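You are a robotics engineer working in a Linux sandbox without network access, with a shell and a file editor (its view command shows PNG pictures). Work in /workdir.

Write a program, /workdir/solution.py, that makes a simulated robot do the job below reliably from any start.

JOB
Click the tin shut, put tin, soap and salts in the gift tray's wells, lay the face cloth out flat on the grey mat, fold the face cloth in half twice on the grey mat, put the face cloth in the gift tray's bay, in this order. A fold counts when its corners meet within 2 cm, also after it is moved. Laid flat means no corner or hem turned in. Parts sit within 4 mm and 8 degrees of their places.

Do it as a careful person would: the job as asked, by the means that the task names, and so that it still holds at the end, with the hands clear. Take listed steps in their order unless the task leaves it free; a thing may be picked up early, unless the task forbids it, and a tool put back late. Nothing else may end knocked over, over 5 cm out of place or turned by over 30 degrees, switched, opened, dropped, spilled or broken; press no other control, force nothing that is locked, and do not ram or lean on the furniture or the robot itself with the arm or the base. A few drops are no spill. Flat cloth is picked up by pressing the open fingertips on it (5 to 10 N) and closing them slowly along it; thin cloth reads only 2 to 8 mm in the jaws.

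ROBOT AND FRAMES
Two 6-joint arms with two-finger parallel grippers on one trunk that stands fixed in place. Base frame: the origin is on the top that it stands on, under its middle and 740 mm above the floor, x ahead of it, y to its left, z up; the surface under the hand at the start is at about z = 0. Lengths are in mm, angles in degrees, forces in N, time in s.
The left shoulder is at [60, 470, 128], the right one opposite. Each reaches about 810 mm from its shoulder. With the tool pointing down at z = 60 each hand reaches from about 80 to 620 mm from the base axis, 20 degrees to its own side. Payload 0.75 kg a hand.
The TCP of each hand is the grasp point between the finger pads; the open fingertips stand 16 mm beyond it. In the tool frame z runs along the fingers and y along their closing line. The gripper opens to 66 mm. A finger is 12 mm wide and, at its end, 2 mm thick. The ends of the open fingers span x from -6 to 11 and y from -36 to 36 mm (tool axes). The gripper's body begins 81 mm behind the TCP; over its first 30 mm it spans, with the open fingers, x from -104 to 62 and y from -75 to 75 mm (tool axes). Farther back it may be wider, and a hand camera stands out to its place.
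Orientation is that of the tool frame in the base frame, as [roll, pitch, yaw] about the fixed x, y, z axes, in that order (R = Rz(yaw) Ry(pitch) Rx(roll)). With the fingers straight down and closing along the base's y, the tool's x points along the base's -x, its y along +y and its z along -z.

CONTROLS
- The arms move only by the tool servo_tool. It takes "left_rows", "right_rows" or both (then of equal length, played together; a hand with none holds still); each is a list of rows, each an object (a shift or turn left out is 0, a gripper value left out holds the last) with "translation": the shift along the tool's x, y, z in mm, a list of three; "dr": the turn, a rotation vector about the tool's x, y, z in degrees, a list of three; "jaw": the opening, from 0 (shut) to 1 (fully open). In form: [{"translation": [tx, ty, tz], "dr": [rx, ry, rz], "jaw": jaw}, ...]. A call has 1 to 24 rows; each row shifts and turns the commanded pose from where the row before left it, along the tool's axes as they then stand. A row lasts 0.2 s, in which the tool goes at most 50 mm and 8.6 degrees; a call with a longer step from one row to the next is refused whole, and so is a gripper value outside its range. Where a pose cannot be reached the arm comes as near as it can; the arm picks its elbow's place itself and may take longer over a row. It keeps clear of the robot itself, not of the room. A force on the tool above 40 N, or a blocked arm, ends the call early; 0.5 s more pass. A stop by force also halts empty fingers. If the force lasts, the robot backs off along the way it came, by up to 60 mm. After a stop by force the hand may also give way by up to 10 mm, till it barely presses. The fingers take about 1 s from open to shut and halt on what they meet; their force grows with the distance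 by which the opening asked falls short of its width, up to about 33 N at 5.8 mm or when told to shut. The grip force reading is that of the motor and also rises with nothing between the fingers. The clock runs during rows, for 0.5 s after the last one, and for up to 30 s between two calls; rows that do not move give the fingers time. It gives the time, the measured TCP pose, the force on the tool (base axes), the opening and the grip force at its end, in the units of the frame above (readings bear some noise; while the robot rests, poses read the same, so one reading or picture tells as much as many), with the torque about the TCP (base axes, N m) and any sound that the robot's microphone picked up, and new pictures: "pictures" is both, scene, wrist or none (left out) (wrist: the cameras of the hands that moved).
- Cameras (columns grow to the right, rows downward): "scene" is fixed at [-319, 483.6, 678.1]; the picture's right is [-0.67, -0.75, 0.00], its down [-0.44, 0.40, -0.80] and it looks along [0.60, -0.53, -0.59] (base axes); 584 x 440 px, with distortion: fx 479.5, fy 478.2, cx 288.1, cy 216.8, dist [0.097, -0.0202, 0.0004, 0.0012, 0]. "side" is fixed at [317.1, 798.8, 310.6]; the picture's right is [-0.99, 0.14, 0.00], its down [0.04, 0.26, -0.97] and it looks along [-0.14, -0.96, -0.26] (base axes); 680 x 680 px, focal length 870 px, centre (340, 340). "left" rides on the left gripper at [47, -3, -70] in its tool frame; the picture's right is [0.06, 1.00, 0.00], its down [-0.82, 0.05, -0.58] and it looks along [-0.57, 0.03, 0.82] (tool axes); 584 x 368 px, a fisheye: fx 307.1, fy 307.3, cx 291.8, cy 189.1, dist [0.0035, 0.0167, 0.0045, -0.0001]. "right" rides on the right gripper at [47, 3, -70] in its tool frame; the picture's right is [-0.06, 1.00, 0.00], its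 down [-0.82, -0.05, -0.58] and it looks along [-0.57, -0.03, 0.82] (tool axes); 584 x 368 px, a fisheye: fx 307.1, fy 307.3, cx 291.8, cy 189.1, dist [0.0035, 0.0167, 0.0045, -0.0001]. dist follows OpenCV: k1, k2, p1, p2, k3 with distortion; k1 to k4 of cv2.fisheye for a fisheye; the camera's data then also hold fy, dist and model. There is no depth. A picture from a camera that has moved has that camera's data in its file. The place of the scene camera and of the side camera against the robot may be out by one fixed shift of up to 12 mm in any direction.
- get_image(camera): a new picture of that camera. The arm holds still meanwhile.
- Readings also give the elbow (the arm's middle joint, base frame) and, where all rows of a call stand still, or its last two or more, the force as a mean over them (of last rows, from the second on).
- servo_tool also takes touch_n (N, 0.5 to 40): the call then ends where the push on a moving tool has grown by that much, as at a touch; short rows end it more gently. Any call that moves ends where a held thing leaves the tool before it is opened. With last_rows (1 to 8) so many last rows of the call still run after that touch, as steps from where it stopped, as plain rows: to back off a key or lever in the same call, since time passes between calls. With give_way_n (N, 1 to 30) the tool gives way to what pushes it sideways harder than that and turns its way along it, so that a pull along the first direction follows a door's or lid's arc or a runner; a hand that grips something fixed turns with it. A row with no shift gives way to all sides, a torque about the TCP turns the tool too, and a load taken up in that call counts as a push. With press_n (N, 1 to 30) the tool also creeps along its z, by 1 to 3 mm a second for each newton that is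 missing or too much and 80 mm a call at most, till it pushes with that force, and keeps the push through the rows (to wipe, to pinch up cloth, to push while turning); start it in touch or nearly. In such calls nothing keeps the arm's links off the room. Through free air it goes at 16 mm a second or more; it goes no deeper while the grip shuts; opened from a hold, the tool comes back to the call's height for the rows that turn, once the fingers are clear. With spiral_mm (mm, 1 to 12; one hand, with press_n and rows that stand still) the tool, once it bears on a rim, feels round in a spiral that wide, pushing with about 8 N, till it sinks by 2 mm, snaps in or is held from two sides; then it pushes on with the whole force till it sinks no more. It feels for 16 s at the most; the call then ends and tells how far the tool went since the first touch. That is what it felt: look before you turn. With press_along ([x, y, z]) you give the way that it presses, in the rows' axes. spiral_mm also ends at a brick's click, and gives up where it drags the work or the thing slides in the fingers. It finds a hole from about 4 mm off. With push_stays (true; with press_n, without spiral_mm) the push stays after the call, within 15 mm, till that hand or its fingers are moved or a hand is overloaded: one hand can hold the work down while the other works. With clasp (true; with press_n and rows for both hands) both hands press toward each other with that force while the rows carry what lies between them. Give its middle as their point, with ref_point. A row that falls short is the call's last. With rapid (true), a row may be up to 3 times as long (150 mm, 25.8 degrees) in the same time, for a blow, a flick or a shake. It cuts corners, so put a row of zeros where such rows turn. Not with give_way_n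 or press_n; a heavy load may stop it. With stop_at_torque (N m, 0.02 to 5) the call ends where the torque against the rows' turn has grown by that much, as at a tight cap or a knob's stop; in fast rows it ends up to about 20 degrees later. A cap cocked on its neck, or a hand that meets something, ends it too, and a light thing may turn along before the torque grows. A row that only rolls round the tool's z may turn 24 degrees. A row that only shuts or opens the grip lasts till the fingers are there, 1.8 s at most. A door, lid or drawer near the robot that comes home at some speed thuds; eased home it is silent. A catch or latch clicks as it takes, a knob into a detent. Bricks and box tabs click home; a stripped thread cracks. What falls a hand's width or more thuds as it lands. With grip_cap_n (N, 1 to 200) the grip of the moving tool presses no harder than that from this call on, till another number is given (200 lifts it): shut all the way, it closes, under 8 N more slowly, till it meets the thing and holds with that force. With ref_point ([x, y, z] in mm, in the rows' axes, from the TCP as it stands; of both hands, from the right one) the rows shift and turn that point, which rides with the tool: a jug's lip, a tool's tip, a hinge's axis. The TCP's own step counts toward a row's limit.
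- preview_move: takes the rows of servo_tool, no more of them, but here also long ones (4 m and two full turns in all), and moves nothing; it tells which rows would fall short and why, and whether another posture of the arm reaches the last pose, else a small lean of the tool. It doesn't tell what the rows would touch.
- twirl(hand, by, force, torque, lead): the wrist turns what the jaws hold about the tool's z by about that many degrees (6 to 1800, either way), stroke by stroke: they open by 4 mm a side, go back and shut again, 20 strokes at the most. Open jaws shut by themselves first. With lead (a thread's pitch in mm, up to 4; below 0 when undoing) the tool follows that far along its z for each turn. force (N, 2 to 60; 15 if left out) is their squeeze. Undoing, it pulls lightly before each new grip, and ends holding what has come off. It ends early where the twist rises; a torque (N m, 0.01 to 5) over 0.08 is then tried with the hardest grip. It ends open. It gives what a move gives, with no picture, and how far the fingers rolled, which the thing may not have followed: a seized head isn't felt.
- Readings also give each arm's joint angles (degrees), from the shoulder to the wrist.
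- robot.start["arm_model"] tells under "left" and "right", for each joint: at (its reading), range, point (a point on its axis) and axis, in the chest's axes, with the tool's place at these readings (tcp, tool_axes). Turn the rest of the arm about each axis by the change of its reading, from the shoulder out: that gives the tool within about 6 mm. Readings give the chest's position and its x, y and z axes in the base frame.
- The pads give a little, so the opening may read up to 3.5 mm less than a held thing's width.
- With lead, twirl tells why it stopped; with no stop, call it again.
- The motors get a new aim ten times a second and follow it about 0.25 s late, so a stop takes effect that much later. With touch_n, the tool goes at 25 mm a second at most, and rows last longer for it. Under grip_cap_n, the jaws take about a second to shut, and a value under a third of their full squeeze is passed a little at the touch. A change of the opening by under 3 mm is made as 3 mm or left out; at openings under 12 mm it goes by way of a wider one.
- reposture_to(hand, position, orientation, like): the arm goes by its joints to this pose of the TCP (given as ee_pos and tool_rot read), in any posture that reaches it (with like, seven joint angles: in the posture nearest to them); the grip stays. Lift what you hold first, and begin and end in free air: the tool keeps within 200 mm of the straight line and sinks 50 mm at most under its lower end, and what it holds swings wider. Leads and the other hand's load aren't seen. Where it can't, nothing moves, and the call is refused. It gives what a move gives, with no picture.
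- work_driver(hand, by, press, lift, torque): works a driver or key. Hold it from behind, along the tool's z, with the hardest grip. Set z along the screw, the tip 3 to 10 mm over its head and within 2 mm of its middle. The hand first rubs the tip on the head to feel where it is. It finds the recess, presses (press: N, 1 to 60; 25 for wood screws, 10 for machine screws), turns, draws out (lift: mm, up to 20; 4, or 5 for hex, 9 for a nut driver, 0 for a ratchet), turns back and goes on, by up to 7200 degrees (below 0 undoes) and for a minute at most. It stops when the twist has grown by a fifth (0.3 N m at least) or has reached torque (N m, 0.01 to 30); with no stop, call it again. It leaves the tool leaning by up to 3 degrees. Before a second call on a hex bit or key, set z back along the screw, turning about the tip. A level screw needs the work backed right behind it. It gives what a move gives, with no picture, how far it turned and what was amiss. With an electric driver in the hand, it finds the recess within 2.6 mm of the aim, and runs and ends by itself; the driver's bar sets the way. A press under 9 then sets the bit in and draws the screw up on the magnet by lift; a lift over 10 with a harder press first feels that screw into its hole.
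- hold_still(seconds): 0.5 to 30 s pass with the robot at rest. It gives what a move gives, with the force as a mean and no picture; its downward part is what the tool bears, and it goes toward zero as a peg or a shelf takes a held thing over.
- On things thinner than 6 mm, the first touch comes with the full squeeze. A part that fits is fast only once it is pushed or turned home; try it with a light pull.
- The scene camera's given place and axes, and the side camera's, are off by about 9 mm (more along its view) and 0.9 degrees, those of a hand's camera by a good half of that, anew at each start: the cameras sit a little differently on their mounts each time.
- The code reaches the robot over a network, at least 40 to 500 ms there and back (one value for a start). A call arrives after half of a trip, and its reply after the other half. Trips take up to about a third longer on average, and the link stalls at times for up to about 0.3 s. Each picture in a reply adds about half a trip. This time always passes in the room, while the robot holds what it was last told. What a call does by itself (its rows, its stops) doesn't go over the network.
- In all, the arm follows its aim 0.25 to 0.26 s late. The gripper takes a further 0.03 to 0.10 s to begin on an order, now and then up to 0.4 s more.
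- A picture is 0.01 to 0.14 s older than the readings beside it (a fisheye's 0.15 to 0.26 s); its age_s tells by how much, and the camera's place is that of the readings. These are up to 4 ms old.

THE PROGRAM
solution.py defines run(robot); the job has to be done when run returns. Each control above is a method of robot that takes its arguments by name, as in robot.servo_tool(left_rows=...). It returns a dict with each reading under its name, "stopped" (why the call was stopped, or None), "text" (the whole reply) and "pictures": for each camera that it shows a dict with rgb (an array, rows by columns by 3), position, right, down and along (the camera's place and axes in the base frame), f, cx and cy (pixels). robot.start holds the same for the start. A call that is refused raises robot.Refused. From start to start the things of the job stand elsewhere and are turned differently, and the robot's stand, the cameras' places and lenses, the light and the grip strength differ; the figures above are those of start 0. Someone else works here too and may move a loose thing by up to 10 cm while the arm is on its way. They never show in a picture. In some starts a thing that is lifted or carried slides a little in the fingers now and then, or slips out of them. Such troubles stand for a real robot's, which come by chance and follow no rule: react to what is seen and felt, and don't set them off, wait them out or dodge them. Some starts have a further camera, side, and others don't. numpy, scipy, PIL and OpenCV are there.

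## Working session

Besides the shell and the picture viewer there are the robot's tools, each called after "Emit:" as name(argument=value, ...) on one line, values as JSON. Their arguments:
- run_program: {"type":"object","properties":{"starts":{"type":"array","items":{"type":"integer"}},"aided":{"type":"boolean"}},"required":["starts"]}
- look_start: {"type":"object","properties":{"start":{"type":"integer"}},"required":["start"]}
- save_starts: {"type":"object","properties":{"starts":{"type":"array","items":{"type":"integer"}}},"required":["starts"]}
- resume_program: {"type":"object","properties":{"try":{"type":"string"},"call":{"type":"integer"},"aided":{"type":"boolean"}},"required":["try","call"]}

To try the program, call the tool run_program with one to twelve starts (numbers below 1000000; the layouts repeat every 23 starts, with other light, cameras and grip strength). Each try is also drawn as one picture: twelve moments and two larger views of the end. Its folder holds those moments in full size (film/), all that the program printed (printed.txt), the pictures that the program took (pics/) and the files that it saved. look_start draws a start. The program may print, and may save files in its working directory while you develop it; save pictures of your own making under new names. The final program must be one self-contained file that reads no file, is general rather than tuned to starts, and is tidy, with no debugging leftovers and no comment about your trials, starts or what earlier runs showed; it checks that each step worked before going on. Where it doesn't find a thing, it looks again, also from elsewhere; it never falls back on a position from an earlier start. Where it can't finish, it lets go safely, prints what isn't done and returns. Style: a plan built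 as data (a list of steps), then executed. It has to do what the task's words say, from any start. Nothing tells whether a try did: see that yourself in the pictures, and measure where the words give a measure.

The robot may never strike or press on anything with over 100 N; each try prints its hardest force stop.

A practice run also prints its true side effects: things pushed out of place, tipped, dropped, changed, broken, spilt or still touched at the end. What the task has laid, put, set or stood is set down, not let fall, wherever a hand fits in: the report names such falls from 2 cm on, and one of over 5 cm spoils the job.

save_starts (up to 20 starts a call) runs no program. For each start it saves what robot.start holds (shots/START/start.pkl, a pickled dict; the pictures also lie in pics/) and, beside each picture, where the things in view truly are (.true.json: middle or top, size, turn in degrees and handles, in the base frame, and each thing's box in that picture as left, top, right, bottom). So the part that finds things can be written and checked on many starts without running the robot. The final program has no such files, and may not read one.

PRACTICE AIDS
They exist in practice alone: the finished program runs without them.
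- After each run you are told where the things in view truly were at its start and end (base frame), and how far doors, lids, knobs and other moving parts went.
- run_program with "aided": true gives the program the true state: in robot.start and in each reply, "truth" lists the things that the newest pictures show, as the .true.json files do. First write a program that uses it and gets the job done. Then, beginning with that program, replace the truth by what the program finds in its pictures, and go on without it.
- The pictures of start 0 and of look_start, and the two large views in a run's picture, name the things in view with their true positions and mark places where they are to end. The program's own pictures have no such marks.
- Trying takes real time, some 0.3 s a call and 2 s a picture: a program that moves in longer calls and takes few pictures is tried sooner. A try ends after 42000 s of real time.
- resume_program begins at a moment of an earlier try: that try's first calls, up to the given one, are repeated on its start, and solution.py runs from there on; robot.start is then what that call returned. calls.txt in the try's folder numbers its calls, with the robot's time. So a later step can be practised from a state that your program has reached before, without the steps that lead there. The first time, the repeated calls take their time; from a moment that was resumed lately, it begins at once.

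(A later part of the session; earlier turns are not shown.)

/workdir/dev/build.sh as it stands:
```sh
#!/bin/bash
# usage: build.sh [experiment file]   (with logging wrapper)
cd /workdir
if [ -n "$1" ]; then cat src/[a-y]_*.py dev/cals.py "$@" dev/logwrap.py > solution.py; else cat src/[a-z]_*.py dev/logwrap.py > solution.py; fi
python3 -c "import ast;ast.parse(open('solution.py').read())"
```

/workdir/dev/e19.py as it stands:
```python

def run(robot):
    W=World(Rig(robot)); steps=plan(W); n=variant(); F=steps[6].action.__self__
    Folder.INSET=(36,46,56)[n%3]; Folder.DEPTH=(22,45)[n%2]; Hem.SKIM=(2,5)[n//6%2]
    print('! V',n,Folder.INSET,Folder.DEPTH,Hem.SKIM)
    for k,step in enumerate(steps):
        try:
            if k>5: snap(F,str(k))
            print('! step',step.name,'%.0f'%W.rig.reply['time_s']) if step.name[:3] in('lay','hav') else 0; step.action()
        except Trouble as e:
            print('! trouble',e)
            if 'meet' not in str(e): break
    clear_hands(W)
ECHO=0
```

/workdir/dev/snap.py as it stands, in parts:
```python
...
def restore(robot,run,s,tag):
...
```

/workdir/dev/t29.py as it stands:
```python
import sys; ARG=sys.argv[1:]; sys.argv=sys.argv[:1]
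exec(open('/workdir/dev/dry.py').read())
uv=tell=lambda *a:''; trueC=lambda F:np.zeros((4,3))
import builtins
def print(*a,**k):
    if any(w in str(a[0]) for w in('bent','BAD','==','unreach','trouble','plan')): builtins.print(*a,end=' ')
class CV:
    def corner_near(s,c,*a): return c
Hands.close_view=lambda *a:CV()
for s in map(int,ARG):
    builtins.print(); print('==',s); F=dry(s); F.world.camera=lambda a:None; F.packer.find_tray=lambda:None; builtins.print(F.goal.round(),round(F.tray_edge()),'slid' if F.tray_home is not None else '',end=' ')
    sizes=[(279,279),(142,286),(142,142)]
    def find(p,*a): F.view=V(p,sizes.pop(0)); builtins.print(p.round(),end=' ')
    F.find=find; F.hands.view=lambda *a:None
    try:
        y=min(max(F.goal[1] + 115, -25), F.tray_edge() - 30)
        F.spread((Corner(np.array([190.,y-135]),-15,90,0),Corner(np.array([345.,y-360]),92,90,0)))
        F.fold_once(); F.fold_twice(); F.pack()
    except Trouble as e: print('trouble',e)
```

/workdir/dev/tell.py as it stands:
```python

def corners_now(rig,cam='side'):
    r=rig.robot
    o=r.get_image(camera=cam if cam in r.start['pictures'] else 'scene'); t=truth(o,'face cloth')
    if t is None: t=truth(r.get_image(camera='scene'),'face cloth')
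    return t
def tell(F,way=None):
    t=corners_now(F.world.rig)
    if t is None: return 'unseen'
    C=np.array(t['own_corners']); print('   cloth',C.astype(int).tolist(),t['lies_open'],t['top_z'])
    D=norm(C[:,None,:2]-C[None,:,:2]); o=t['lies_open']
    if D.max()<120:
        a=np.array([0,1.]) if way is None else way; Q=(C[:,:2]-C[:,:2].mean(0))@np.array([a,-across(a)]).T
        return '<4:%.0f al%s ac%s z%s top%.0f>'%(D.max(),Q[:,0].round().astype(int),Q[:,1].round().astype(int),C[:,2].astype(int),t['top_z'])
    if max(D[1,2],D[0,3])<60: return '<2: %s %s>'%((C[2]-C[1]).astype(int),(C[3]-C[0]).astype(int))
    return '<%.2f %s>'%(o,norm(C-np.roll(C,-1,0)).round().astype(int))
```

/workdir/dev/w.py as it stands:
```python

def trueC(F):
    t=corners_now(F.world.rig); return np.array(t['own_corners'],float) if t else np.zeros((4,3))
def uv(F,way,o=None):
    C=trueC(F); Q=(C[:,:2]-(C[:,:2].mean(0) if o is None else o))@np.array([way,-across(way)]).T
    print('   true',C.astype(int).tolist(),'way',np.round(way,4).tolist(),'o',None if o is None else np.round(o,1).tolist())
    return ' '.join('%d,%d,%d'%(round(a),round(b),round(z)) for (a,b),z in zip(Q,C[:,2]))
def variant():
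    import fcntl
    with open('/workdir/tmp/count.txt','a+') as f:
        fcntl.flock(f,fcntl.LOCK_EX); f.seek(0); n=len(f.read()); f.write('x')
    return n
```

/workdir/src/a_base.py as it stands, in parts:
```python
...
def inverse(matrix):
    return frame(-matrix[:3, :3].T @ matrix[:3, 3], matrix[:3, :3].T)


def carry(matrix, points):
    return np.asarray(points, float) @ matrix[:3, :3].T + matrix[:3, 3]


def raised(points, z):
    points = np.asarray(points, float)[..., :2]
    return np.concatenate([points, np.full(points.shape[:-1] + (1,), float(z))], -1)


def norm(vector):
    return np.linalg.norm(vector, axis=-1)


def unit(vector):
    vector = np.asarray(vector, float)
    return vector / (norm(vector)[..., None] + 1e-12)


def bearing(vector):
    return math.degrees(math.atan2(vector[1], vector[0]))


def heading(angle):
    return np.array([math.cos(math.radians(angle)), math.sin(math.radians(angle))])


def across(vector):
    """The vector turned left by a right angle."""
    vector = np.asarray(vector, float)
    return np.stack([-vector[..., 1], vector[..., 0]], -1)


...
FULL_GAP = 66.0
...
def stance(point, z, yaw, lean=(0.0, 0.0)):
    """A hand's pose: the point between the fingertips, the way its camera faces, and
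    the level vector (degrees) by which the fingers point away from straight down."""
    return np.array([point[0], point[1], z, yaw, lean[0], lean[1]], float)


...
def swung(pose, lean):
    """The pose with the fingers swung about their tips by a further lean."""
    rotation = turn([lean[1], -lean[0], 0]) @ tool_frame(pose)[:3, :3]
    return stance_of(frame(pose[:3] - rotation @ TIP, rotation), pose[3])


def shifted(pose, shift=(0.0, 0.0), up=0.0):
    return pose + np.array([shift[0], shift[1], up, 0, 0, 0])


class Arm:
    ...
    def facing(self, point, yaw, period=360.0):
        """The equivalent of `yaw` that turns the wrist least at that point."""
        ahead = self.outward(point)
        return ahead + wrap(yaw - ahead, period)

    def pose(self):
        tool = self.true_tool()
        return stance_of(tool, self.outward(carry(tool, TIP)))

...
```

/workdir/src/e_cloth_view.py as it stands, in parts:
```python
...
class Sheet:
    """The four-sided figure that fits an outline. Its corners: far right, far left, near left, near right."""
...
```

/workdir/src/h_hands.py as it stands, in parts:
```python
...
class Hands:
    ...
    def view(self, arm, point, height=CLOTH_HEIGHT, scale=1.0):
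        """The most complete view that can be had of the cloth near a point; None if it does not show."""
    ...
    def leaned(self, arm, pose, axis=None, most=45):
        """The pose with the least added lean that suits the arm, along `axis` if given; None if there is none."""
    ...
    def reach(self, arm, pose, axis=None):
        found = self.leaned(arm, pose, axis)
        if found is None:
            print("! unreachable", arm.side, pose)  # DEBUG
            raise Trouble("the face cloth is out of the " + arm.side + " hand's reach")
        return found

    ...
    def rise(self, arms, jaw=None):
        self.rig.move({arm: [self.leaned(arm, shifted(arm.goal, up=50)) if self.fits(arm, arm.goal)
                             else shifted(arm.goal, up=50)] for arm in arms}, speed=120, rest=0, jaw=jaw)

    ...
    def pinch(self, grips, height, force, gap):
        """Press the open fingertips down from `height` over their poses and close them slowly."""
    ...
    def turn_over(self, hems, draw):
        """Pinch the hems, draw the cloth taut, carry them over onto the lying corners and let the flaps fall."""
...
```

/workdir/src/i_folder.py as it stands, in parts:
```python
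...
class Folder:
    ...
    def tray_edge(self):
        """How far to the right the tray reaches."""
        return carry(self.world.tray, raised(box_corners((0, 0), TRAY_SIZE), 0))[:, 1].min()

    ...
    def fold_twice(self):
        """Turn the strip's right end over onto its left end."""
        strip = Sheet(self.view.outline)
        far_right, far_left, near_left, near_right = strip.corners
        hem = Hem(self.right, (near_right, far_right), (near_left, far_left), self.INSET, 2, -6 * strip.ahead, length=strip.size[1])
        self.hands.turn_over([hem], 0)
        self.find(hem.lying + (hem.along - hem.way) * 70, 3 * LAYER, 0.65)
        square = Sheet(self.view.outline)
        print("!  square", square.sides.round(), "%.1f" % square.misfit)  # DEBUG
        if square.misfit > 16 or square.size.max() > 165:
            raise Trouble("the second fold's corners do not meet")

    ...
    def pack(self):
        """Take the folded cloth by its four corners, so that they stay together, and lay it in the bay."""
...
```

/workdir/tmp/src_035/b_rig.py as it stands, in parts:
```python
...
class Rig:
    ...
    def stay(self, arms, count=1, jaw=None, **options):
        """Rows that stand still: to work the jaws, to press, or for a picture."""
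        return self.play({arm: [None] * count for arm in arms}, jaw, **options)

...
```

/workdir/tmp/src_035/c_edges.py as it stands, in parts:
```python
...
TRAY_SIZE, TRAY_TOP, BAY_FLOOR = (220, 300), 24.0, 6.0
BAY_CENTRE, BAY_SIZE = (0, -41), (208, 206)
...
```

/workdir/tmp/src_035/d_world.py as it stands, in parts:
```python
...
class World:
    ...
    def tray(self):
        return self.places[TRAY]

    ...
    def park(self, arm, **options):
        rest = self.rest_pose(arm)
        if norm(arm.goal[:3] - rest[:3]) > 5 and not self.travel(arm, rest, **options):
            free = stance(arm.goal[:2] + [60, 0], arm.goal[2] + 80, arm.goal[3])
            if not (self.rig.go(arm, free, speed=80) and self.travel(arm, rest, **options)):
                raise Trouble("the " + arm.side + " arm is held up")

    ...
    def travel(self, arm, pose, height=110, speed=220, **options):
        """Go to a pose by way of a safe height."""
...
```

```bash
cd /workdir && python3 - <<'E'
f='src/i_folder.py'; s=open(f).read()
s=s.replace("        self.hands.turn_over([hem], 0)\n","        self.hands.turn_over([hem], min(near_left[1] + 70 - self.tray_edge(), near_right[1] + 335, 50))\n")
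open(f,'w').write(s)
E
python3 dev/t29.py 0 1 5 6 11; : > tmp/count.txt; dev/build.sh dev/tell.py dev/w.py dev/snap.py src/z_plan.py dev/e19.py
```

```text
== 0 [ 215. -169.] -11  [ 215. -169.] !  plan 50 [(16, 45, 4), (0, 45, 8)]  [ 220. -170.] !  plan 22 [(0, 45, 0)]  [ 219. -144.] 
== 1 [ 215. -136.] 21    BAD left 1 [ 213. -162.   17.  -90.   -3.  -20.] True 71 [ 215. -136.] !  plan 50 [(8, 45, 4), (4, 45, 8)]  [ 220. -136.] !  plan 50 [(0, 45, 0)]  [ 219. -138.] 
== 5 [215. -86.] 77  [215. -86.] !  plan 50 [(4, 45, 4), (8, 45, 8)]  [220. -86.] !  plan 49 [(0, 40, 12)]  [219. -88.] 
== 6 [ 215. -136.] 26    BAD left 1 [ 213. -162.   17.  -90.   -3.  -20.] True 71 [ 215. -136.] !  plan 50 [(8, 45, 4), (4, 45, 8)]  [ 220. -136.] !  plan 50 [(0, 45, 0)]  [ 219. -138.] 
== 11 [ 215. -184.] -16    BAD left 2 [ 213. -187.   28.  -90.   -2.  -26.] False 81   BAD left 1 [ 213. -187.    9.  -90.   -2.  -26.] True 62 [ 215. -184.] !  plan 50 [(20, 45, 4), (0, 45, 8)]  [ 220. -184.] !  plan 10 [(0, 45, 0)]  [ 219. -146.] 
```

Emit:
run_program(starts=[46,47,49,51,52,53,54,55,57,58,59,65], aided=true)

```text
start 46: the program ran to its end; ended at 359 s after 126 calls; force stops 1, the hardest at 63 N; side effects: none; picture: runs/042_start46/film.png
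truly, at the start (base frame, mm): scrub tin middle [314.0, 137.0, 23.0], turned 147.0 degrees; soap bar middle [282.0, 269.0, 20.0], turned 139.0 degrees; bath salt tube middle [228.0, 189.0, 37.0], turned 147.0 degrees; tin lid middle [364.0, 220.0, 12.0], turned 147.0 degrees; face cloth middle [283.0, -546.0, 22.0], its own corners [[252.0, -615.0, 6.0], [335.0, -558.0, 3.0], [316.0, -410.0, 3.0], [188.0, -594.0, 5.0]], 33% lying open; grey mat top [185.0, -160.0, 0.0], turned 90.0 degrees; gift tray's bay top [300.0, 209.0, 6.0], turned 147.0 degrees; gift tray middle [278.0, 174.0, 12.0], turned 147.0 degrees; cotton bud pot middle [675.0, -430.0, 48.0], turned -75.0 degrees
truly, at the end (base frame, mm): scrub tin middle [313.0, 139.0, 23.0], turned 144.0 degrees; soap bar middle [282.0, 269.0, 20.0], turned 139.0 degrees; bath salt tube middle [229.0, 189.0, 37.0], turned 147.0 degrees; tin lid middle [237.0, 190.0, 65.0], turned 137.0 degrees; face cloth middle [283.0, -546.0, 22.0], its own corners [[252.0, -615.0, 6.0], [335.0, -558.0, 3.0], [316.0, -410.0, 3.0], [188.0, -594.0, 5.0]], 33% lying open; grey mat top [185.0, -160.0, 0.0], turned 90.0 degrees; gift tray's bay top [300.0, 208.0, 6.0], turned 147.0 degrees; gift tray middle [278.0, 174.0, 12.0], turned 147.0 degrees; cotton bud pot middle [675.0, -430.0, 48.0], turned -75.0 degrees
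wall 1215 s |

start 47: the program ran to its end; ended at 566 s after 232 calls; force stops 0; side effects: none; picture: runs/042_start47/film.png
truly, at the start (base frame, mm): scrub tin middle [242.0, 87.0, 23.0], turned 88.0 degrees; soap bar middle [340.0, 181.0, 20.0], turned 80.0 degrees; bath salt tube middle [244.0, 187.0, 37.0], turned 88.0 degrees; tin lid middle [339.0, 85.0, 12.0], turned 88.0 degrees; face cloth middle [306.0, -437.0, 22.0], its own corners [[272.0, -508.0, 3.0], [355.0, -454.0, 3.0], [352.0, -302.0, 3.0], [209.0, -481.0, 4.0]], 33% lying open; grey mat top [185.0, -110.0, 0.0], turned 90.0 degrees; gift tray's bay top [297.0, 135.0, 6.0], turned 88.0 degrees; gift tray middle [256.0, 136.0, 12.0], turned 88.0 degrees
truly, at the end (base frame, mm): scrub tin middle [148.0, 73.0, 29.0], turned 84.0 degrees; soap bar middle [151.0, 147.0, 28.0], turned 88.0 degrees; bath salt tube middle [152.0, 216.0, 37.0], turned 84.0 degrees; tin lid middle [148.0, 73.0, 44.0], turned 88.0 degrees; face cloth middle [339.0, 96.0, 20.0], its own corners [[339.0, -39.0, 14.0], [456.0, 64.0, 3.0], [238.0, 198.0, 21.0], [235.0, 193.0, 11.0]], 40% lying open; grey mat top [185.0, -110.0, 0.0], turned 90.0 degrees; gift tray's bay top [297.0, 135.0, 6.0], turned 88.0 degrees; gift tray middle [256.0, 136.0, 12.0], turned 88.0 degrees; cotton bud pot middle [675.0, -380.0, 48.0], turned -75.0 degrees; jar candle middle [665.0, -500.0, 45.0], turned -100.0 degrees
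wall 2133 s |

start 49: the program ran to its end; ended at 560 s after 241 calls; force stops 2, the hardest at 43 N; side effects: none; picture: runs/042_start49/film.png
truly, at the start (base frame, mm): scrub tin middle [267.0, 243.0, 23.0], turned -96.0 degrees; soap bar middle [164.0, 155.0, 20.0], turned -104.0 degrees; bath salt tube middle [259.0, 143.0, 37.0], turned -96.0 degrees; tin lid middle [170.0, 250.0, 12.0], turned -96.0 degrees; face cloth middle [283.0, -552.0, 21.0], its own corners [[271.0, -627.0, 5.0], [336.0, -551.0, 3.0], [284.0, -411.0, 3.0], [194.0, -623.0, 4.0]], 34% lying open; grey mat top [185.0, -210.0, 0.0], turned 90.0 degrees; gift tray's bay top [209.0, 198.0, 6.0], turned -96.0 degrees; gift tray middle [250.0, 194.0, 12.0], turned -96.0 degrees
truly, at the end (base frame, mm): scrub tin middle [203.0, 300.0, 29.0], turned -98.0 degrees; soap bar middle [197.0, 226.0, 28.0], turned -95.0 degrees; bath salt tube middle [190.0, 158.0, 37.0], turned -94.0 degrees; tin lid middle [203.0, 300.0, 44.0], turned -95.0 degrees; face cloth middle [55.0, 249.0, 24.0], its own corners [[-3.0, 309.0, 50.0], [-4.0, 323.0, 40.0], [2.0, 327.0, 32.0], [-11.0, 313.0, 17.0]], 21% lying open; grey mat top [185.0, -210.0, 0.0], turned 90.0 degrees; gift tray's bay top [50.0, 246.0, 6.0], turned -95.0 degrees; gift tray middle [91.0, 242.0, 12.0], turned -95.0 degrees
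wall 2314 s |

start 51: the program ran to its end; ended at 613 s after 255 calls; force stops 0; side effects: none; picture: runs/042_start51/film.png
truly, at the start (base frame, mm): scrub tin middle [288.0, 172.0, 23.0], turned 105.0 degrees; soap bar middle [354.0, 290.0, 20.0], turned 97.0 degrees; bath salt tube middle [261.0, 268.0, 37.0], turned 105.0 degrees; tin lid middle [381.0, 198.0, 12.0], turned 105.0 degrees; face cloth middle [271.0, -333.0, 21.0], its own corners [[260.0, -407.0, 5.0], [327.0, -338.0, 3.0], [285.0, -192.0, 3.0], [178.0, -399.0, 5.0]], 35% lying open; grey mat top [185.0, -60.0, 0.0], turned 90.0 degrees; gift tray's bay top [327.0, 233.0, 6.0], turned 105.0 degrees; gift tray middle [287.0, 223.0, 12.0], turned 105.0 degrees; cotton bud pot middle [675.0, -330.0, 48.0], turned -75.0 degrees
truly, at the end (base frame, mm): scrub tin middle [202.0, 132.0, 29.0], turned 102.0 degrees; soap bar middle [181.0, 203.0, 28.0], turned 104.0 degrees; bath salt tube middle [165.0, 271.0, 37.0], turned 103.0 degrees; tin lid middle [202.0, 132.0, 44.0], turned 105.0 degrees; face cloth middle [362.0, 217.0, 25.0], its own corners [[290.0, 273.0, 41.0], [289.0, 271.0, 9.0], [253.0, 287.0, 22.0], [360.0, 203.0, 9.0]], 28% lying open; grey mat top [185.0, -60.0, 0.0], turned 90.0 degrees; gift tray's bay top [327.0, 234.0, 6.0], turned 104.0 degrees; gift tray middle [287.0, 224.0, 12.0], turned 104.0 degrees; jar candle middle [665.0, -450.0, 45.0], turned -100.0 degrees; cotton bud pot middle [675.0, -330.0, 48.0], turned -75.0 degrees
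wall 2343 s |

start 52: the program ran to its end; ended at 580 s after 233 calls; force stops 0; side effects: none; picture: runs/042_start52/film.png
truly, at the start (base frame, mm): scrub tin middle [285.0, 184.0, 23.0], turned -173.0 degrees; soap bar middle [176.0, 264.0, 20.0], turned 179.0 degrees; bath salt tube middle [186.0, 169.0, 37.0], turned -173.0 degrees; tin lid middle [270.0, 280.0, 12.0], turned -173.0 degrees; face cloth middle [277.0, -406.0, 22.0], its own corners [[248.0, -476.0, 6.0], [328.0, -418.0, 3.0], [301.0, -267.0, 3.0], [179.0, -457.0, 4.0]], 33% lying open; grey mat top [185.0, -110.0, 0.0], turned 90.0 degrees; gift tray's bay top [229.0, 230.0, 6.0], turned -173.0 degrees; gift tray middle [234.0, 189.0, 12.0], turned -173.0 degrees; cotton bud pot middle [675.0, -380.0, 48.0], turned -75.0 degrees
truly, at the end (base frame, mm): scrub tin middle [314.0, 92.0, 29.0], turned -175.0 degrees; soap bar middle [241.0, 83.0, 28.0], turned -172.0 degrees; bath salt tube middle [173.0, 74.0, 37.0], turned -173.0 degrees; tin lid middle [314.0, 92.0, 44.0], turned -172.0 degrees; face cloth middle [258.0, 175.0, 34.0], its own corners [[224.0, 68.0, 45.0], [223.0, 78.0, 54.0], [152.0, 281.0, 24.0], [155.0, 276.0, 12.0]], 34% lying open; grey mat top [185.0, -110.0, 0.0], turned 90.0 degrees; gift tray's bay top [229.0, 230.0, 6.0], turned -173.0 degrees; gift tray middle [234.0, 189.0, 12.0], turned -173.0 degrees; cotton bud pot middle [675.0, -380.0, 48.0], turned -75.0 degrees; jar candle middle [665.0, -500.0, 45.0], turned -100.0 degrees
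wall 2262 s |

start 53: the program ran to its end; ended at 417 s after 186 calls; force stops 0; side effects: none; picture: runs/042_start53/film.png
truly, at the start (base frame, mm): scrub tin middle [304.0, 177.0, 23.0], turned -175.0 degrees; soap bar middle [198.0, 263.0, 20.0], turned 177.0 degrees; bath salt tube middle [204.0, 167.0, 37.0], turned -175.0 degrees; tin lid middle [294.0, 274.0, 12.0], turned -175.0 degrees; face cloth middle [316.0, -575.0, 21.0], its own corners [[284.0, -648.0, 5.0], [366.0, -592.0, 3.0], [358.0, -439.0, 3.0], [211.0, -613.0, 5.0]], 34% lying open; grey mat top [185.0, -210.0, 0.0], turned 90.0 degrees; gift tray's bay top [250.0, 226.0, 6.0], turned -175.0 degrees; gift tray middle [253.0, 185.0, 12.0], turned -175.0 degrees
truly, at the end (base frame, mm): scrub tin middle [329.0, 86.0, 29.0], turned -179.0 degrees; soap bar middle [256.0, 78.0, 28.0], turned -175.0 degrees; bath salt tube middle [185.0, 74.0, 37.0], turned -176.0 degrees; tin lid middle [329.0, 86.0, 44.0], turned -175.0 degrees; face cloth middle [267.0, 214.0, 27.0], its own corners [[179.0, 279.0, 38.0], [179.0, 290.0, 22.0], [183.0, 287.0, 17.0], [281.0, 141.0, 9.0]], 24% lying open; grey mat top [185.0, -210.0, 0.0], turned 90.0 degrees; gift tray's bay top [250.0, 226.0, 6.0], turned -175.0 degrees; gift tray middle [253.0, 185.0, 12.0], turned -175.0 degrees; cotton bud pot middle [675.0, -480.0, 48.0], turned -75.0 degrees
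wall 1882 s |

start 54: the program ran to its end; ended at 604 s after 229 calls; force stops 0; side effects: none; picture: runs/042_start54/film.png
truly, at the start (base frame, mm): scrub tin middle [213.0, 35.0, 23.0], turned 41.0 degrees; soap bar middle [349.0, 29.0, 20.0], turned 33.0 degrees; bath salt tube middle [287.0, 102.0, 37.0], turned 41.0 degrees; tin lid middle [279.0, -37.0, 12.0], turned 41.0 degrees; face cloth middle [294.0, -451.0, 21.0], its own corners [[263.0, -521.0, 5.0], [346.0, -465.0, 3.0], [330.0, -313.0, 3.0], [199.0, -499.0, 6.0]], 34% lying open; grey mat top [185.0, -160.0, 0.0], turned 90.0 degrees; gift tray's bay top [286.0, 28.0, 6.0], turned 41.0 degrees; gift tray middle [259.0, 59.0, 12.0], turned 41.0 degrees; cotton bud pot middle [675.0, -430.0, 48.0], turned -75.0 degrees; jar candle middle [665.0, -550.0, 45.0], turned -100.0 degrees
truly, at the end (base frame, mm): scrub tin middle [141.0, 106.0, 29.0], turned 26.0 degrees; soap bar middle [200.0, 154.0, 28.0], turned 39.0 degrees; bath salt tube middle [253.0, 195.0, 37.0], turned 40.0 degrees; tin lid middle [141.0, 106.0, 44.0], turned 27.0 degrees; face cloth middle [315.0, 16.0, 29.0], its own corners [[206.0, 16.0, 36.0], [201.0, 32.0, 15.0], [226.0, 34.0, 9.0], [348.0, -8.0, 9.0]], 24% lying open; grey mat top [185.0, -160.0, 0.0], turned 90.0 degrees; gift tray's bay top [285.0, 33.0, 6.0], turned 39.0 degrees; gift tray middle [260.0, 65.0, 12.0], turned 39.0 degrees; cotton bud pot middle [675.0, -430.0, 48.0], turned -75.0 degrees
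wall 2490 s |

start 55: the program ran to its end; ended at 475 s after 188 calls; force stops 0; side effects: none; picture: runs/042_start55/film.png
truly, at the start (base frame, mm): scrub tin middle [299.0, 244.0, 23.0], turned -136.0 degrees; soap bar middle [163.0, 243.0, 20.0], turned -144.0 degrees; bath salt tube middle [229.0, 173.0, 37.0], turned -136.0 degrees; tin lid middle [230.0, 312.0, 12.0], turned -136.0 degrees; face cloth middle [305.0, -537.0, 21.0], its own corners [[285.0, -610.0, 7.0], [361.0, -547.0, 3.0], [327.0, -397.0, 3.0], [213.0, -598.0, 4.0]], 34% lying open; grey mat top [185.0, -210.0, 0.0], turned 90.0 degrees; gift tray's bay top [226.0, 247.0, 6.0], turned -136.0 degrees; gift tray middle [255.0, 218.0, 12.0], turned -136.0 degrees; cotton bud pot middle [675.0, -480.0, 48.0], turned -75.0 degrees
truly, at the end (base frame, mm): scrub tin middle [379.0, 189.0, 29.0], turned -142.0 degrees; soap bar middle [324.0, 136.0, 28.0], turned -136.0 degrees; bath salt tube middle [275.0, 89.0, 37.0], turned -135.0 degrees; tin lid middle [379.0, 189.0, 44.0], turned -136.0 degrees; face cloth middle [292.0, 240.0, 28.0], its own corners [[337.0, 129.0, 45.0], [387.0, 143.0, 47.0], [146.0, 243.0, 22.0], [148.0, 239.0, 13.0]], 41% lying open; grey mat top [185.0, -210.0, 0.0], turned 90.0 degrees; gift tray's bay top [226.0, 247.0, 6.0], turned -136.0 degrees; gift tray middle [255.0, 218.0, 12.0], turned -136.0 degrees
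wall 2048 s |

start 57: the program ran to its end; ended at 421 s after 183 calls; force stops 0; side effects: none; picture: runs/042_start57/film.png
truly, at the start (base frame, mm): scrub tin middle [231.0, 211.0, 23.0], turned -39.0 degrees; soap bar middle [249.0, 76.0, 20.0], turned -47.0 degrees; bath salt tube middle [311.0, 150.0, 37.0], turned -39.0 degrees; tin lid middle [172.0, 134.0, 12.0], turned -39.0 degrees; face cloth middle [285.0, -480.0, 23.0], its own corners [[284.0, -554.0, 6.0], [335.0, -471.0, 3.0], [251.0, -342.0, 3.0], [225.0, -564.0, 4.0]], 31% lying open; grey mat top [185.0, -210.0, 0.0], turned 90.0 degrees; gift tray's bay top [237.0, 138.0, 6.0], turned -39.0 degrees; gift tray middle [263.0, 170.0, 12.0], turned -39.0 degrees; cotton bud pot middle [675.0, -480.0, 48.0], turned -75.0 degrees
truly, at the end (base frame, mm): scrub tin middle [277.0, 294.0, 29.0], turned -41.0 degrees; soap bar middle [334.0, 249.0, 28.0], turned -38.0 degrees; bath salt tube middle [389.0, 205.0, 37.0], turned -37.0 degrees; tin lid middle [277.0, 294.0, 44.0], turned -38.0 degrees; face cloth middle [260.0, 148.0, 24.0], its own corners [[149.0, 134.0, 21.0], [142.0, 148.0, 17.0], [150.0, 149.0, 10.0], [317.0, 94.0, 9.0]], 29% lying open; grey mat top [185.0, -210.0, 0.0], turned 90.0 degrees; gift tray's bay top [238.0, 138.0, 6.0], turned -39.0 degrees; gift tray middle [263.0, 170.0, 12.0], turned -39.0 degrees
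wall 1915 s |

start 58: the program ran to its end; ended at 444 s after 191 calls; force stops 0; side effects: none; picture: runs/042_start58/film.png
truly, at the start (base frame, mm): scrub tin middle [222.0, 262.0, 23.0], turned -76.0 degrees; soap bar middle [156.0, 144.0, 20.0], turned -84.0 degrees; bath salt tube middle [249.0, 166.0, 37.0], turned -76.0 degrees; tin lid middle [129.0, 236.0, 12.0], turned -76.0 degrees; face cloth middle [309.0, -542.0, 23.0], its own corners [[299.0, -617.0, 5.0], [358.0, -537.0, 3.0], [291.0, -402.0, 3.0], [230.0, -619.0, 4.0]], 32% lying open; grey mat top [185.0, -210.0, 0.0], turned 90.0 degrees; gift tray's bay top [183.0, 201.0, 6.0], turned -76.0 degrees; gift tray middle [223.0, 211.0, 12.0], turned -76.0 degrees; cotton bud pot middle [675.0, -480.0, 48.0], turned -75.0 degrees; jar candle middle [665.0, -600.0, 45.0], turned -100.0 degrees
truly, at the end (base frame, mm): scrub tin middle [309.0, 304.0, 29.0], turned -80.0 degrees; soap bar middle [326.0, 231.0, 28.0], turned -76.0 degrees; bath salt tube middle [344.0, 165.0, 37.0], turned -74.0 degrees; tin lid middle [309.0, 304.0, 44.0], turned -76.0 degrees; face cloth middle [203.0, 183.0, 27.0], its own corners [[112.0, 238.0, 32.0], [109.0, 252.0, 27.0], [117.0, 255.0, 14.0], [202.0, 142.0, 10.0]], 25% lying open; grey mat top [185.0, -210.0, 0.0], turned 90.0 degrees; gift tray's bay top [183.0, 201.0, 6.0], turned -75.0 degrees; gift tray middle [223.0, 211.0, 12.0], turned -75.0 degrees; cotton bud pot middle [675.0, -480.0, 48.0], turned -75.0 degrees
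wall 1945 s |

start 59: the program ran to its end; ended at 426 s after 196 calls; force stops 0; side effects: none; picture: runs/042_start59/film.png
truly, at the start (base frame, mm): scrub tin middle [195.0, 180.0, 23.0], turned 39.0 degrees; soap bar middle [330.0, 170.0, 20.0], turned 31.0 degrees; bath salt tube middle [271.0, 246.0, 37.0], turned 39.0 degrees; tin lid middle [258.0, 107.0, 12.0], turned 39.0 degrees; face cloth middle [306.0, -483.0, 23.0], its own corners [[293.0, -555.0, 7.0], [358.0, -481.0, 3.0], [296.0, -343.0, 3.0], [228.0, -554.0, 4.0]], 32% lying open; grey mat top [185.0, -210.0, 0.0], turned 90.0 degrees; gift tray's bay top [267.0, 171.0, 6.0], turned 39.0 degrees; gift tray middle [241.0, 203.0, 12.0], turned 39.0 degrees
truly, at the end (base frame, mm): scrub tin middle [121.0, 243.0, 29.0], turned 34.0 degrees; soap bar middle [179.0, 289.0, 28.0], turned 40.0 degrees; bath salt tube middle [232.0, 334.0, 37.0], turned 37.0 degrees; tin lid middle [121.0, 243.0, 44.0], turned 39.0 degrees; face cloth middle [291.0, 163.0, 31.0], its own corners [[187.0, 179.0, 33.0], [185.0, 186.0, 20.0], [184.0, 181.0, 16.0], [322.0, 102.0, 9.0]], 21% lying open; grey mat top [185.0, -210.0, 0.0], turned 90.0 degrees; gift tray's bay top [267.0, 171.0, 6.0], turned 40.0 degrees; gift tray middle [241.0, 203.0, 12.0], turned 40.0 degrees; cotton bud pot middle [675.0, -480.0, 48.0], turned -75.0 degrees
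wall 1856 s |

start 65: the program ran to its end; ended at 617 s after 216 calls; force stops 0; side effects: none; picture: runs/042_start65/film.png
truly, at the start (base frame, mm): scrub tin middle [145.0, 180.0, 23.0], turned 111.0 degrees; soap bar middle [197.0, 306.0, 20.0], turned 103.0 degrees; bath salt tube middle [107.0, 272.0, 37.0], turned 111.0 degrees; tin lid middle [235.0, 217.0, 12.0], turned 111.0 degrees; face cloth middle [306.0, -510.0, 22.0], its own corners [[281.0, -579.0, 7.0], [360.0, -519.0, 3.0], [319.0, -368.0, 3.0], [214.0, -569.0, 4.0]], 33% lying open; grey mat top [135.0, -160.0, 0.0], turned 90.0 degrees; gift tray's bay top [176.0, 246.0, 6.0], turned 111.0 degrees; gift tray middle [138.0, 231.0, 12.0], turned 111.0 degrees; cotton bud pot middle [625.0, -430.0, 48.0], turned -75.0 degrees; jar candle middle [615.0, -550.0, 45.0], turned -100.0 degrees
truly, at the end (base frame, mm): scrub tin middle [64.0, 129.0, 29.0], turned 108.0 degrees; soap bar middle [36.0, 198.0, 28.0], turned 111.0 degrees; bath salt tube middle [11.0, 263.0, 37.0], turned 111.0 degrees; tin lid middle [64.0, 129.0, 44.0], turned 112.0 degrees; face cloth middle [200.0, 226.0, 20.0], its own corners [[264.0, 85.0, 10.0], [104.0, 274.0, 42.0], [99.0, 281.0, 28.0], [100.0, 278.0, 10.0]], 34% lying open; grey mat top [135.0, -160.0, 0.0], turned 90.0 degrees; gift tray's bay top [176.0, 246.0, 6.0], turned 112.0 degrees; gift tray middle [138.0, 231.0, 12.0], turned 112.0 degrees; cotton bud pot middle [625.0, -430.0, 48.0], turned -75.0 degrees; jar candle middle [615.0, -550.0, 45.0], turned -100.0 degrees
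wall 2499 s |
```

```bash
cd /workdir; for s in 47 49 51 52 53 54 55 57 58 59 65; do echo "== $s $(grep -E '^! V' runs/042_start$s/trace.txt)"; grep -E "^! +(sheet|place|draw|plan|apex|done|skim|wiped|strip|square|stack|hang|bay|trouble|again)|^!  took [0-9]" runs/042_start$s/trace.txt | sed -E 's/array//g; s/\.([],])/\1/g; s/  +/ /g; s/^! ?//; s/^(plan [0-9]+ \[[^]]*\]).*/\1/; s/^(apex \[[^]]*\]).*/\1/; s/^(done|wiped) [^<]*(<4.*)/\1 \2/; s/<0\.[0-9]+ \[[^]]*\]>$//; s/^sheet ([0-9.]+).*/sh\1/' | tr '\n' '|' ; echo; done
```

```text
== 47 ! V 0 36 22 2
sh0.66|sh1.00|place [-19. -6] 2 6|draw [ 113. -169] [-26. -9]|sh1.00|place [1. 1] 2 -8|plan 54 [(8, 45, 4), (4, 45, 8)]|apex ['38.4', '38.3']|done -9,-279,3 0,-269,17 -21,4,12 -13,-2,6 |skim [([-1, 1, -4]), ([ 1, -1, -1])]|wiped -21,-286,3 -10,-279,15 48,-17,12 54,-26,6 |strip [288. 139. 277. 141] 4.7|plan 42 [(0, 45, 0)]|apex ['39.5']|done <4:59 al[-2 11 -1 -8] ac[ 30 21 -22 -29] z[26 18 13 7] top58>|skim [([ 2, 1, -2])]|wiped <4:57 al[-4 12 -1 -8] ac[ 28 22 -22 -29] z[27 18 13 7] top58>|square [159. 133. 137. 136] 6.7|stack [-6.7 -1.3] <4:57 al[ 2 16 -5 -13] ac[ 28 20 -22 -26] z[27 18 13 7] top58>|took 4.2 [ 0. -0. 1] <4:51 al[ 4 15 -10 -9] ac[ 26 15 -19 -23] z[27 15 16 8] top58>|hang 3.9 |bay <0.40 [156 257 12 254]> [-30. -67]|
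== 49 ! V 6 36 22 5
again the soap|again the soap|again the soap|sh0.74|sh1.00|place [-14. -10] 3 2|plan 40 [(16, 45, 4), (0, 45, 8)]|apex ['39.8', '40.9']|done 3,-279,3 7,-273,13 -2,2,13 4,-2,7 |skim [([ 0, 2, -6]), ([2, 2, 1])]|wiped -11,-283,3 -7,-278,13 55,-14,13 60,-20,7 |strip [286. 139. 279. 141] 3.6|plan 10 [(0, 45, 0)]|apex ['46.6']|done <4:31 al[-20 5 10 6] ac[ 3 -3 3 -3] z[42 21 10 6] top59>|skim [([-0, -2, 0])]|wiped <4:14 al[-9 1 6 2] ac[ 3 -3 3 -3] z[23 20 10 6] top58>|square [140. 136. 145. 143] 4.1|stack [-1. -1.3] <4:14 al[-8 0 6 1] ac[ 5 -3 2 -3] z[23 20 10 6] top58>|took 8.1 [ 2. -1. 3] <4:13 al[-4 -2 3 2] ac[ 7 -3 0 -4] z[30 25 19 8] top49>|hang 7.3 <4:17 al[ 2 2 6 -10] ac[ 6 -4 3 -5] z[246 241 230 226] top260>|bay <4:19 al[-9 5 9 -5] ac[ 1 0 6 -7] z[50 40 32 17] top59> [ -66. -114]|
== 51 ! V 9 36 45 5
sh0.58|sh0.92|draw [ 194. -147] [ -98. -151]|draw [260. -51] [49. 75]|sh0.99|place [ 1. 35] 14 51|draw [327. -75] [91. 35]|sh0.98|place [-85. -2] 16 93|sh1.00|place [-15. -10] 2 -2|plan 35 [(4, 45, 4), (8, 45, 8)]|apex ['38.8', '41.9']|done -10,-278,3 0,-269,13 -15,4,13 -6,0,8 |skim [([-0, 1, -3]), ([ 2, -0, 0])]|wiped -11,-279,3 -2,-271,13 3,-2,14 9,-7,8 |strip [285. 138. 281. 141] 4.3|plan 50 [(0, 35, 0)]|apex ['39.2']|done <4:52 al[-6 10 0 -4] ac[ 25 23 -22 -27] z[25 17 14 8] top55>|skim [([ 1, -0, -0])]|wiped <4:52 al[-6 10 0 -4] ac[ 25 23 -22 -27] z[25 17 14 8] top56>|square [159. 133. 139. 135] 6.8|stack [-5.5 -2.3] <4:52 al[-5 10 -1 -5] ac[ 26 22 -22 -26] z[25 17 14 8] top56>|took 7.8 [ 3. -0. 11] <4:45 al[-13 -1 12 2] ac[ 19 14 -9 -23] z[25 6 28 9] top46>|hang 7.2 <4:56 al[-5 -9 19 -6] ac[ 22 20 -8 -34] z[239 207 223 41] top257>|bay <0.28 [ 32 41 137 104]> [ 32. -20]|
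== 52 ! V 10 46 22 5
sh0.65|sh0.94|draw [ 349. -308] [ 93. -96]|sh1.00|place [-112. 142] 4 136|draw [ 227. -154] [-99. 126]|sh0.99|place [-22. 23] 5 20|draw [120. -41] [-7. 7]|sh1.00|place [-17. 19] 5 16|draw [117. -34] [-7. 7]|sh1.01|place [-13. 14] 5 10|plan 47 [(20, 45, 4), (0, 45, 4)]|apex ['40.4', '39.0']|done -11,-274,3 4,-262,13 -22,10,15 -10,3,5 |skim [([-1, 1, -6]), ([ 1, -0, 1])]|wiped -11,-274,3 4,-262,13 -8,5,16 2,-3,5 |strip [288. 142. 276. 140] 7.7|plan 40 [(0, 45, 0)]|apex ['41.1']|done <4:21 al[-4 -1 7 -3] ac[13 -4 -1 -8] z[25 15 10 5] top55>|skim [([-1, 1, -1])]|wiped <4:21 al[-4 -1 7 -3] ac[13 -4 -1 -8] z[25 15 10 5] top55>|square [145. 138. 146. 141] 6.5|stack [-1.7 0. ] <4:21 al[-6 0 8 -2] ac[12 -4 0 -8] z[25 15 10 5] top55>|took 5.1 [ 5. 1. -1] <4:28 al[-15 0 8 6] ac[11 -1 -4 -7] z[41 30 16 10] top52>|hang 4.4 <4:55 al[ 13 5 -6 -11] ac[-25 -23 25 24] z[ 10 32 237 233] top256>|bay <0.34 [ 13 217 13 222]> [41. 5]|
== 53 ! V 5 56 45 2
sh0.68|sh1.00|place [-15. -10] 3 2|plan 38 [(16, 45, 4), (0, 45, 8)]|apex ['41.4', '40.8']|done -12,-282,3 -8,-276,13 -20,-2,15 -9,-4,6 |skim [([ 3, 1, -5]), ([2, 1, 1])]|wiped -26,-289,3 -20,-284,13 43,-19,15 53,-25,6 |strip [285. 141. 283. 141] 5.7|plan 10 [(0, 45, 0)]|apex ['44.2']|done <4:13 al[-7 6 3 -1] ac[ 4 0 3 -6] z[21 16 10 5] top43>|skim [([1, 1, 0])]|wiped <4:13 al[-7 6 3 -1] ac[ 4 0 3 -6] z[21 16 10 5] top43>|square [138. 135. 147. 142] 2.4|stack [-2.8 -3.6] <4:13 al[-6 5 3 -3] ac[ 5 -2 2 -6] z[21 16 10 5] top43>|took 11.6 [-1. -4. 11] <4:16 al[-6 6 4 -4] ac[ 4 3 2 -10] z[31 27 20 7] top37>|hang 10.5 <4:65 al[ 12 20 12 -44] ac[ 0 2 0 -2] z[235 222 211 48] top254>|bay <0.24 [ 19 7 176 174]> [ 40. -65]|
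== 54 ! V 1 46 45 2
sh0.71|sh1.00|place [-17. -7] 1 -6|plan 35 [(8, 45, 4), (4, 45, 8)]|apex ['39.5', '39.9']|done 0,-279,3 7,-272,13 -7,2,13 0,-1,6 |skim [([ 0, 1, -5]), ([2, 0, 2])]|wiped -18,-286,3 -10,-282,13 62,-19,13 68,-24,5 |strip [287. 139. 278. 144] 3.7|plan 23 [(0, 45, -4)]|apex ['47.1']|done <4:28 al[-19 5 9 5] ac[ 4 -4 3 -3] z[42 20 10 5] top59>|skim [([1, 1, 0])]|wiped <4:14 al[-9 3 5 1] ac[ 2 -3 4 -2] z[22 17 10 5] top41>|square [138. 139. 143. 143] 3.1|stack [-0.7 0.4] <4:14 al[-8 2 6 1] ac[ 4 -4 2 -3] z[22 17 10 5] top41>|took 11.1 [-1. -5. 10] <4:16 al[-10 5 4 0] ac[ 5 1 0 -5] z[31 19 13 6] top39>|hang 9.6 <4:37 al[ 8 10 5 -24] ac[ 7 0 5 -12] z[228 211 196 37] top244>|bay <0.25 [ 26 25 128 146]> [-40. -14]|
== 55 ! V 2 56 22 2
sh0.70|sh0.98|place [-16. -7] 2 -3|plan 36 [(16, 45, 4), (0, 45, 8)]|apex ['40.3', '40.5']|done -5,-280,3 2,-272,17 -18,1,14 -5,-2,7 |skim [([ 1, 0, -5]), ([0, 1, 2])]|wiped -19,-287,3 -11,-280,16 48,-16,14 58,-22,7 |strip [284. 137. 278. 139] 4.8|plan 10 [(0, 45, 0)]|apex ['43.8']|done <4:16 al[-7 5 4 -2] ac[ 7 -2 3 -8] z[21 17 10 6] top46>|skim [([-1, 1, -0])]|wiped <4:16 al[-7 5 4 -2] ac[ 7 -2 3 -8] z[21 17 10 6] top46>|square [136. 135. 146. 134] 4.2|stack [-6.1 -2.2] <4:16 al[-6 4 4 -4] ac[ 8 -3 2 -8] z[21 17 10 6] top46>|took 7.0 [0. 1. 1] <4:20 al[-6 2 2 2] ac[12 -2 -2 -6] z[43 17 11 6] top50>|hang 5.8 |bay <0.41 [ 52 262 10 221]> [22. 22]|
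== 57 ! V 3 36 45 2
sh0.67|sh1.00|place [-14. -9] 1 -3|plan 36 [(16, 45, 4), (0, 45, 8)]|apex ['40.4', '42.8']|done -1,-277,3 1,-274,14 -9,-1,14 1,0,6 |skim [([ 4, 2, -6]), ([1, 2, 2])]|wiped -16,-280,3 -14,-278,16 50,-13,14 59,-15,6 |strip [285. 141. 279. 137] 2.7|plan 18 [(0, 45, 0)]|apex ['45.3']|done <4:20 al[-12 3 5 4] ac[-4 -1 7 -2] z[29 22 10 5] top50>|skim [([ 1, -1, 0])]|wiped <4:18 al[-11 4 3 3] ac[-4 -1 7 -2] z[21 19 10 5] top49>|square [138. 143. 144. 141] 5.3|stack [ 0.6 -0.2] <4:18 al[-11 4 5 3] ac[-2 -2 6 -3] z[21 19 10 5] top49>|took 11.7 [-3. -6. 8] <4:17 al[-10 2 4 4] ac[ 0 -2 6 -4] z[22 25 16 7] top56>|hang 10.8 <4:63 al[ 8 20 16 -42] ac[ 2 0 10 -10] z[226 222 211 46] top267>|bay <0.29 [ 16 11 176 173]> [-38. -74]|
== 58 ! V 7 46 45 5
sh0.75|sh0.99|place [-21. -9] 2 0|plan 29 [(16, 45, 4), (0, 45, 8)]|apex ['41.2', '41.5']|done 1,-278,3 3,-274,16 -9,0,13 -2,0,5 |skim [([-1, 1, -7]), ([ 1, 1, -0])]|wiped -20,-286,3 -17,-283,17 55,-21,13 62,-23,5 |strip [285. 140. 276. 140] 3.3|plan 10 [(0, 45, 0)]|apex ['49.1']|done <4:31 al[-21 3 10 9] ac[ 5 -4 3 -4] z[42 15 10 5] top59>|skim [([-1, -2, -0])]|wiped <4:19 al[-12 0 7 6] ac[ 3 -4 4 -3] z[22 15 10 5] top39>|square [140. 139. 145. 143] 4.1|stack [-0.6 0.9] <4:19 al[-11 -1 8 5] ac[ 6 -4 2 -4] z[22 15 10 5] top39>|took 11.8 [-1. -4. 11] <4:24 al[-14 0 7 6] ac[ 7 1 0 -7] z[27 21 16 6] top38>|hang 10.0 <4:37 al[ 0 6 15 -21] ac[ 5 1 2 -8] z[228 224 211 30] top245>|bay <0.25 [ 15 16 141 133]> [-35. -87]|
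== 59 ! V 11 56 45 5
again the salts|sh0.82|sh0.98|place [-15. -7] 3 -1|plan 35 [(16, 45, 4), (0, 45, 8)]|apex ['42.2', '37.3']|done 1,-277,3 10,-268,14 -12,6,15 1,1,5 |skim [([-1, 2, -5]), ([1, 1, 1])]|wiped 0,-277,3 10,-269,14 4,2,15 13,-4,5 |strip [285. 139. 276. 141] 3.5|plan 18 [(0, 45, 0)]|apex ['43.5']|done <4:22 al[-6 7 3 -4] ac[ 11 4 -3 -11] z[22 17 9 5] top46>|skim [([ 0, -0, -0])]|wiped <4:22 al[-6 7 3 -4] ac[ 11 4 -3 -11] z[22 17 9 5] top46>|square [140. 144. 145. 134] 7.9|stack [-3.4 1. ] <4:22 al[-6 7 3 -3] ac[ 11 4 -3 -11] z[22 17 9 5] top46>|took 9.7 [ 1. -1. 8] <4:30 al[-3 7 5 -9] ac[ 10 7 0 -18] z[28 22 22 6] top41>|hang 8.4 <4:69 al[ 5 12 8 -24] ac[ 16 18 6 -41] z[226 215 211 53] top253>|bay <0.21 [ 15 6 159 157]> [-46. -12]|
== 65 ! V 4 46 22 2
sh0.73|sh0.99|place [-59. -3] 1 46|draw [ 114. -153] [-67. -4]|sh0.95|place [-1. -2] 0 -13|plan 91 [(12, 45, 8), (4, 45, 8)]|apex ['40.2', '41.0']|done -3,-278,3 6,-268,12 -13,5,15 -4,-1,5 |skim [([ 0, 2, -4]), ([0, 1, 1])]|wiped -22,-286,3 -11,-280,12 59,-18,15 64,-27,5 |strip [283. 138. 278. 138] 4.9|plan 10 [(0, 40, -4)]|apex ['42.2']|done <4:19 al[-11 3 8 0] ac[ 7 -4 2 -5] z[21 19 11 5] top45>|skim [([ 0, -1, -2])]|wiped <4:18 al[-10 3 7 0] ac[ 7 -3 2 -5] z[21 19 11 5] top45>|square [140. 135. 146. 140] 4.4|stack [-2.4 1.4] <4:18 al[-8 2 8 -1] ac[ 9 -4 0 -5] z[21 19 11 5] top45>|took 7.6 [-1. -2. 1] <4:20 al[-8 2 4 2] ac[11 -1 -4 -6] z[36 29 17 9] top44>|hang 6.7 |bay <0.34 [250 16 18 253]> [-2. -3]|
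```

```bash
cd /workdir
for s in 49 53 54 55 57 58 65; do echo $s $(grep snap runs/042_start$s/trace.txt); done; grep -n "" runs/042_start53/calls.txt | sed -n '1,3p;160,166p' | cut -c1-120
cat > dev/e21.py <<'E'

def pack2(F,kind,r,force,fin=0,lean=0,low=None):
    hands,arm,W=F.hands,F.left,F.world
    sq=Sheet(F.view.outline); fr,fl,nl,nr=sq.corners
    if kind=='diag': inward=unit(nl-fr); g=fr+inward*r; hanging=198-r; base=45
    if kind=='spine': inward=unit(fl+nl-fr-nr); g=(fr+nr)/2+inward*r; hanging=140-r; base=0
    if kind=='crease': inward=unit(nr+nl-fr-fl); g=(fr+fl)/2+inward*r; hanging=140-r; base=0
    off=(sq.middle-g)@inward
    grip=hands.reach(arm,stance(g,0,arm.facing(g,bearing(inward)+fin,180)),inward if fin==0 else across(inward))
    yaw=grip[3]-bearing(inward); W.park(F.right); print('! grip',grip.round())
    sw=lambda p,d: swung(p,d*lean) if lean else p
    W.travel(arm,hands.reach(arm,shifted(grip,up=60)),jaw=FULL_GAP,rest=2)
    paths=[]; tray=W.tray
    hands.pinch({arm:sw(grip,inward)},26 if low is None else low,force,FULL_GAP); z=arm.pose()[2]
    for q in range(4):
        d=heading(bearing(tray[:,0])+base+90*q); end=carry(tray,raised(BAY_CENTRE,0))[:2]-d*off
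        end=stance(end,BAY_FLOOR+z+2,arm.facing(end,bearing(d)+yaw))
        path=[hands.leaned(arm,shifted(end,d*hanging*run,hanging*rise),most=21) for run,rise in((1,1.35),(1,1),(0.9,0.75),(0.6,0.45),(0.3,0.2),(0.1,0.06),(0,0))]
        if all(p is not None for p in path): paths.append([sw(p,d) for p in path])
    paths.sort(key=lambda path: abs(path[0][3]-arm.goal[3])+4*norm(np.array(path)[:,4:]).max())
    print('!  took',arm.gap,(arm.pose()-grip)[:3].round(),tell(F))
    hands.carry({arm:[hands.reach(arm,shifted(grip,inward*run*hanging,rise*hanging+z)) for run,rise in((.02,.25),(.14,.6),(.4,1),(.5,1.35))]},90)
    print('!  hang',arm.gap,tell(F))
    W.travel(arm,paths[0][0],height=hanging*1.35+z,speed=120)
    hands.carry({arm:paths[0][1:]},90)
    print('!  laid',arm.gap,tell(F))
    hands.rig.stay([arm],5,jaw=FULL_GAP); hands.rise([arm])
    print('!  bay',tell(F),carry(inverse(W.tray),trueC(F))[:,:2].mean(0).round())
def run(robot):
    n=variant(); v=dict(VAR[n]); F=restore(robot,42,v.pop('S'),'9'); print('! V',VAR[n],tell(F))
    try: pack2(F,**v)
    except Trouble as e: print('! trouble',e)
ECHO=900
VAR=[dict(S=53,kind='diag',r=60,force=8),dict(S=53,kind='diag',r=99,force=8),dict(S=53,kind='spine',r=14,force=8),dict(S=53,kind='spine',r=20,force=8,fin=90,lean=12,low=16)]
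E
: > tmp/count.txt; dev/build.sh dev/tell.py dev/w.py dev/snap.py dev/e21.py
```

```text
49 #35 t109.2 w318 L [270.3 244.6 61.9] F[-2. 3. 18.] g0.0/19 heard: snap snap 6 138 snap 7 163 snap 8 192 snap 9 219 snap 10 239
53 #38 t116.9 w327 L [304.4 174.3 62.8] F[-4. 3. 17.] g0.0/26 heard: snap snap 6 84 snap 7 109 snap 8 138 snap 9 164 snap 10 184
54 #43 t151.4 w428 L [216.6 29.6 60.6] F[-3. 7. 33.] g0.0/20 heard: snap snap 6 108 snap 7 134 snap 8 164 snap 9 190 snap 10 210
55 #35 t112.7 w313 L [299.3 240. 61.4] F[-4. 5. 17.] g0.0/26 heard: snap snap 6 81 snap 7 106 snap 8 135 snap 9 161 snap 10 185
57 #35 t107.1 w306 L [233.6 204.8 61.5] F[-3. 3. 16.] g0.0/17 heard: snap snap 6 81 snap 7 106 snap 8 135 snap 9 161 snap 10 181
58 #35 t104.2 w295 L [226.9 261.4 61.3] F[-1. -0. 14.] g0.0/16 heard: snap snap 6 81 snap 7 110 snap 8 142 snap 9 169 snap 10 189
65 #38 t131.0 w366 L [148.1 175.3 60.8] F[-0. 4. 17.] g0.0/26 heard: snap snap 6 85 snap 7 130 snap 8 162 snap 9 189 snap 10 213
1:1 3.1 s servo_tool
2:2 5.8 s servo_tool
3:3 9.7 s servo_tool
160:160 360.9 s servo_tool
161:161 361.0 s get_image
162:162 361.2 s get_image
163:163 363.9 s servo_tool
164:164 366.6 s servo_tool
165:165 372.2 s servo_tool
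166:166 374.2 s servo_tool
```

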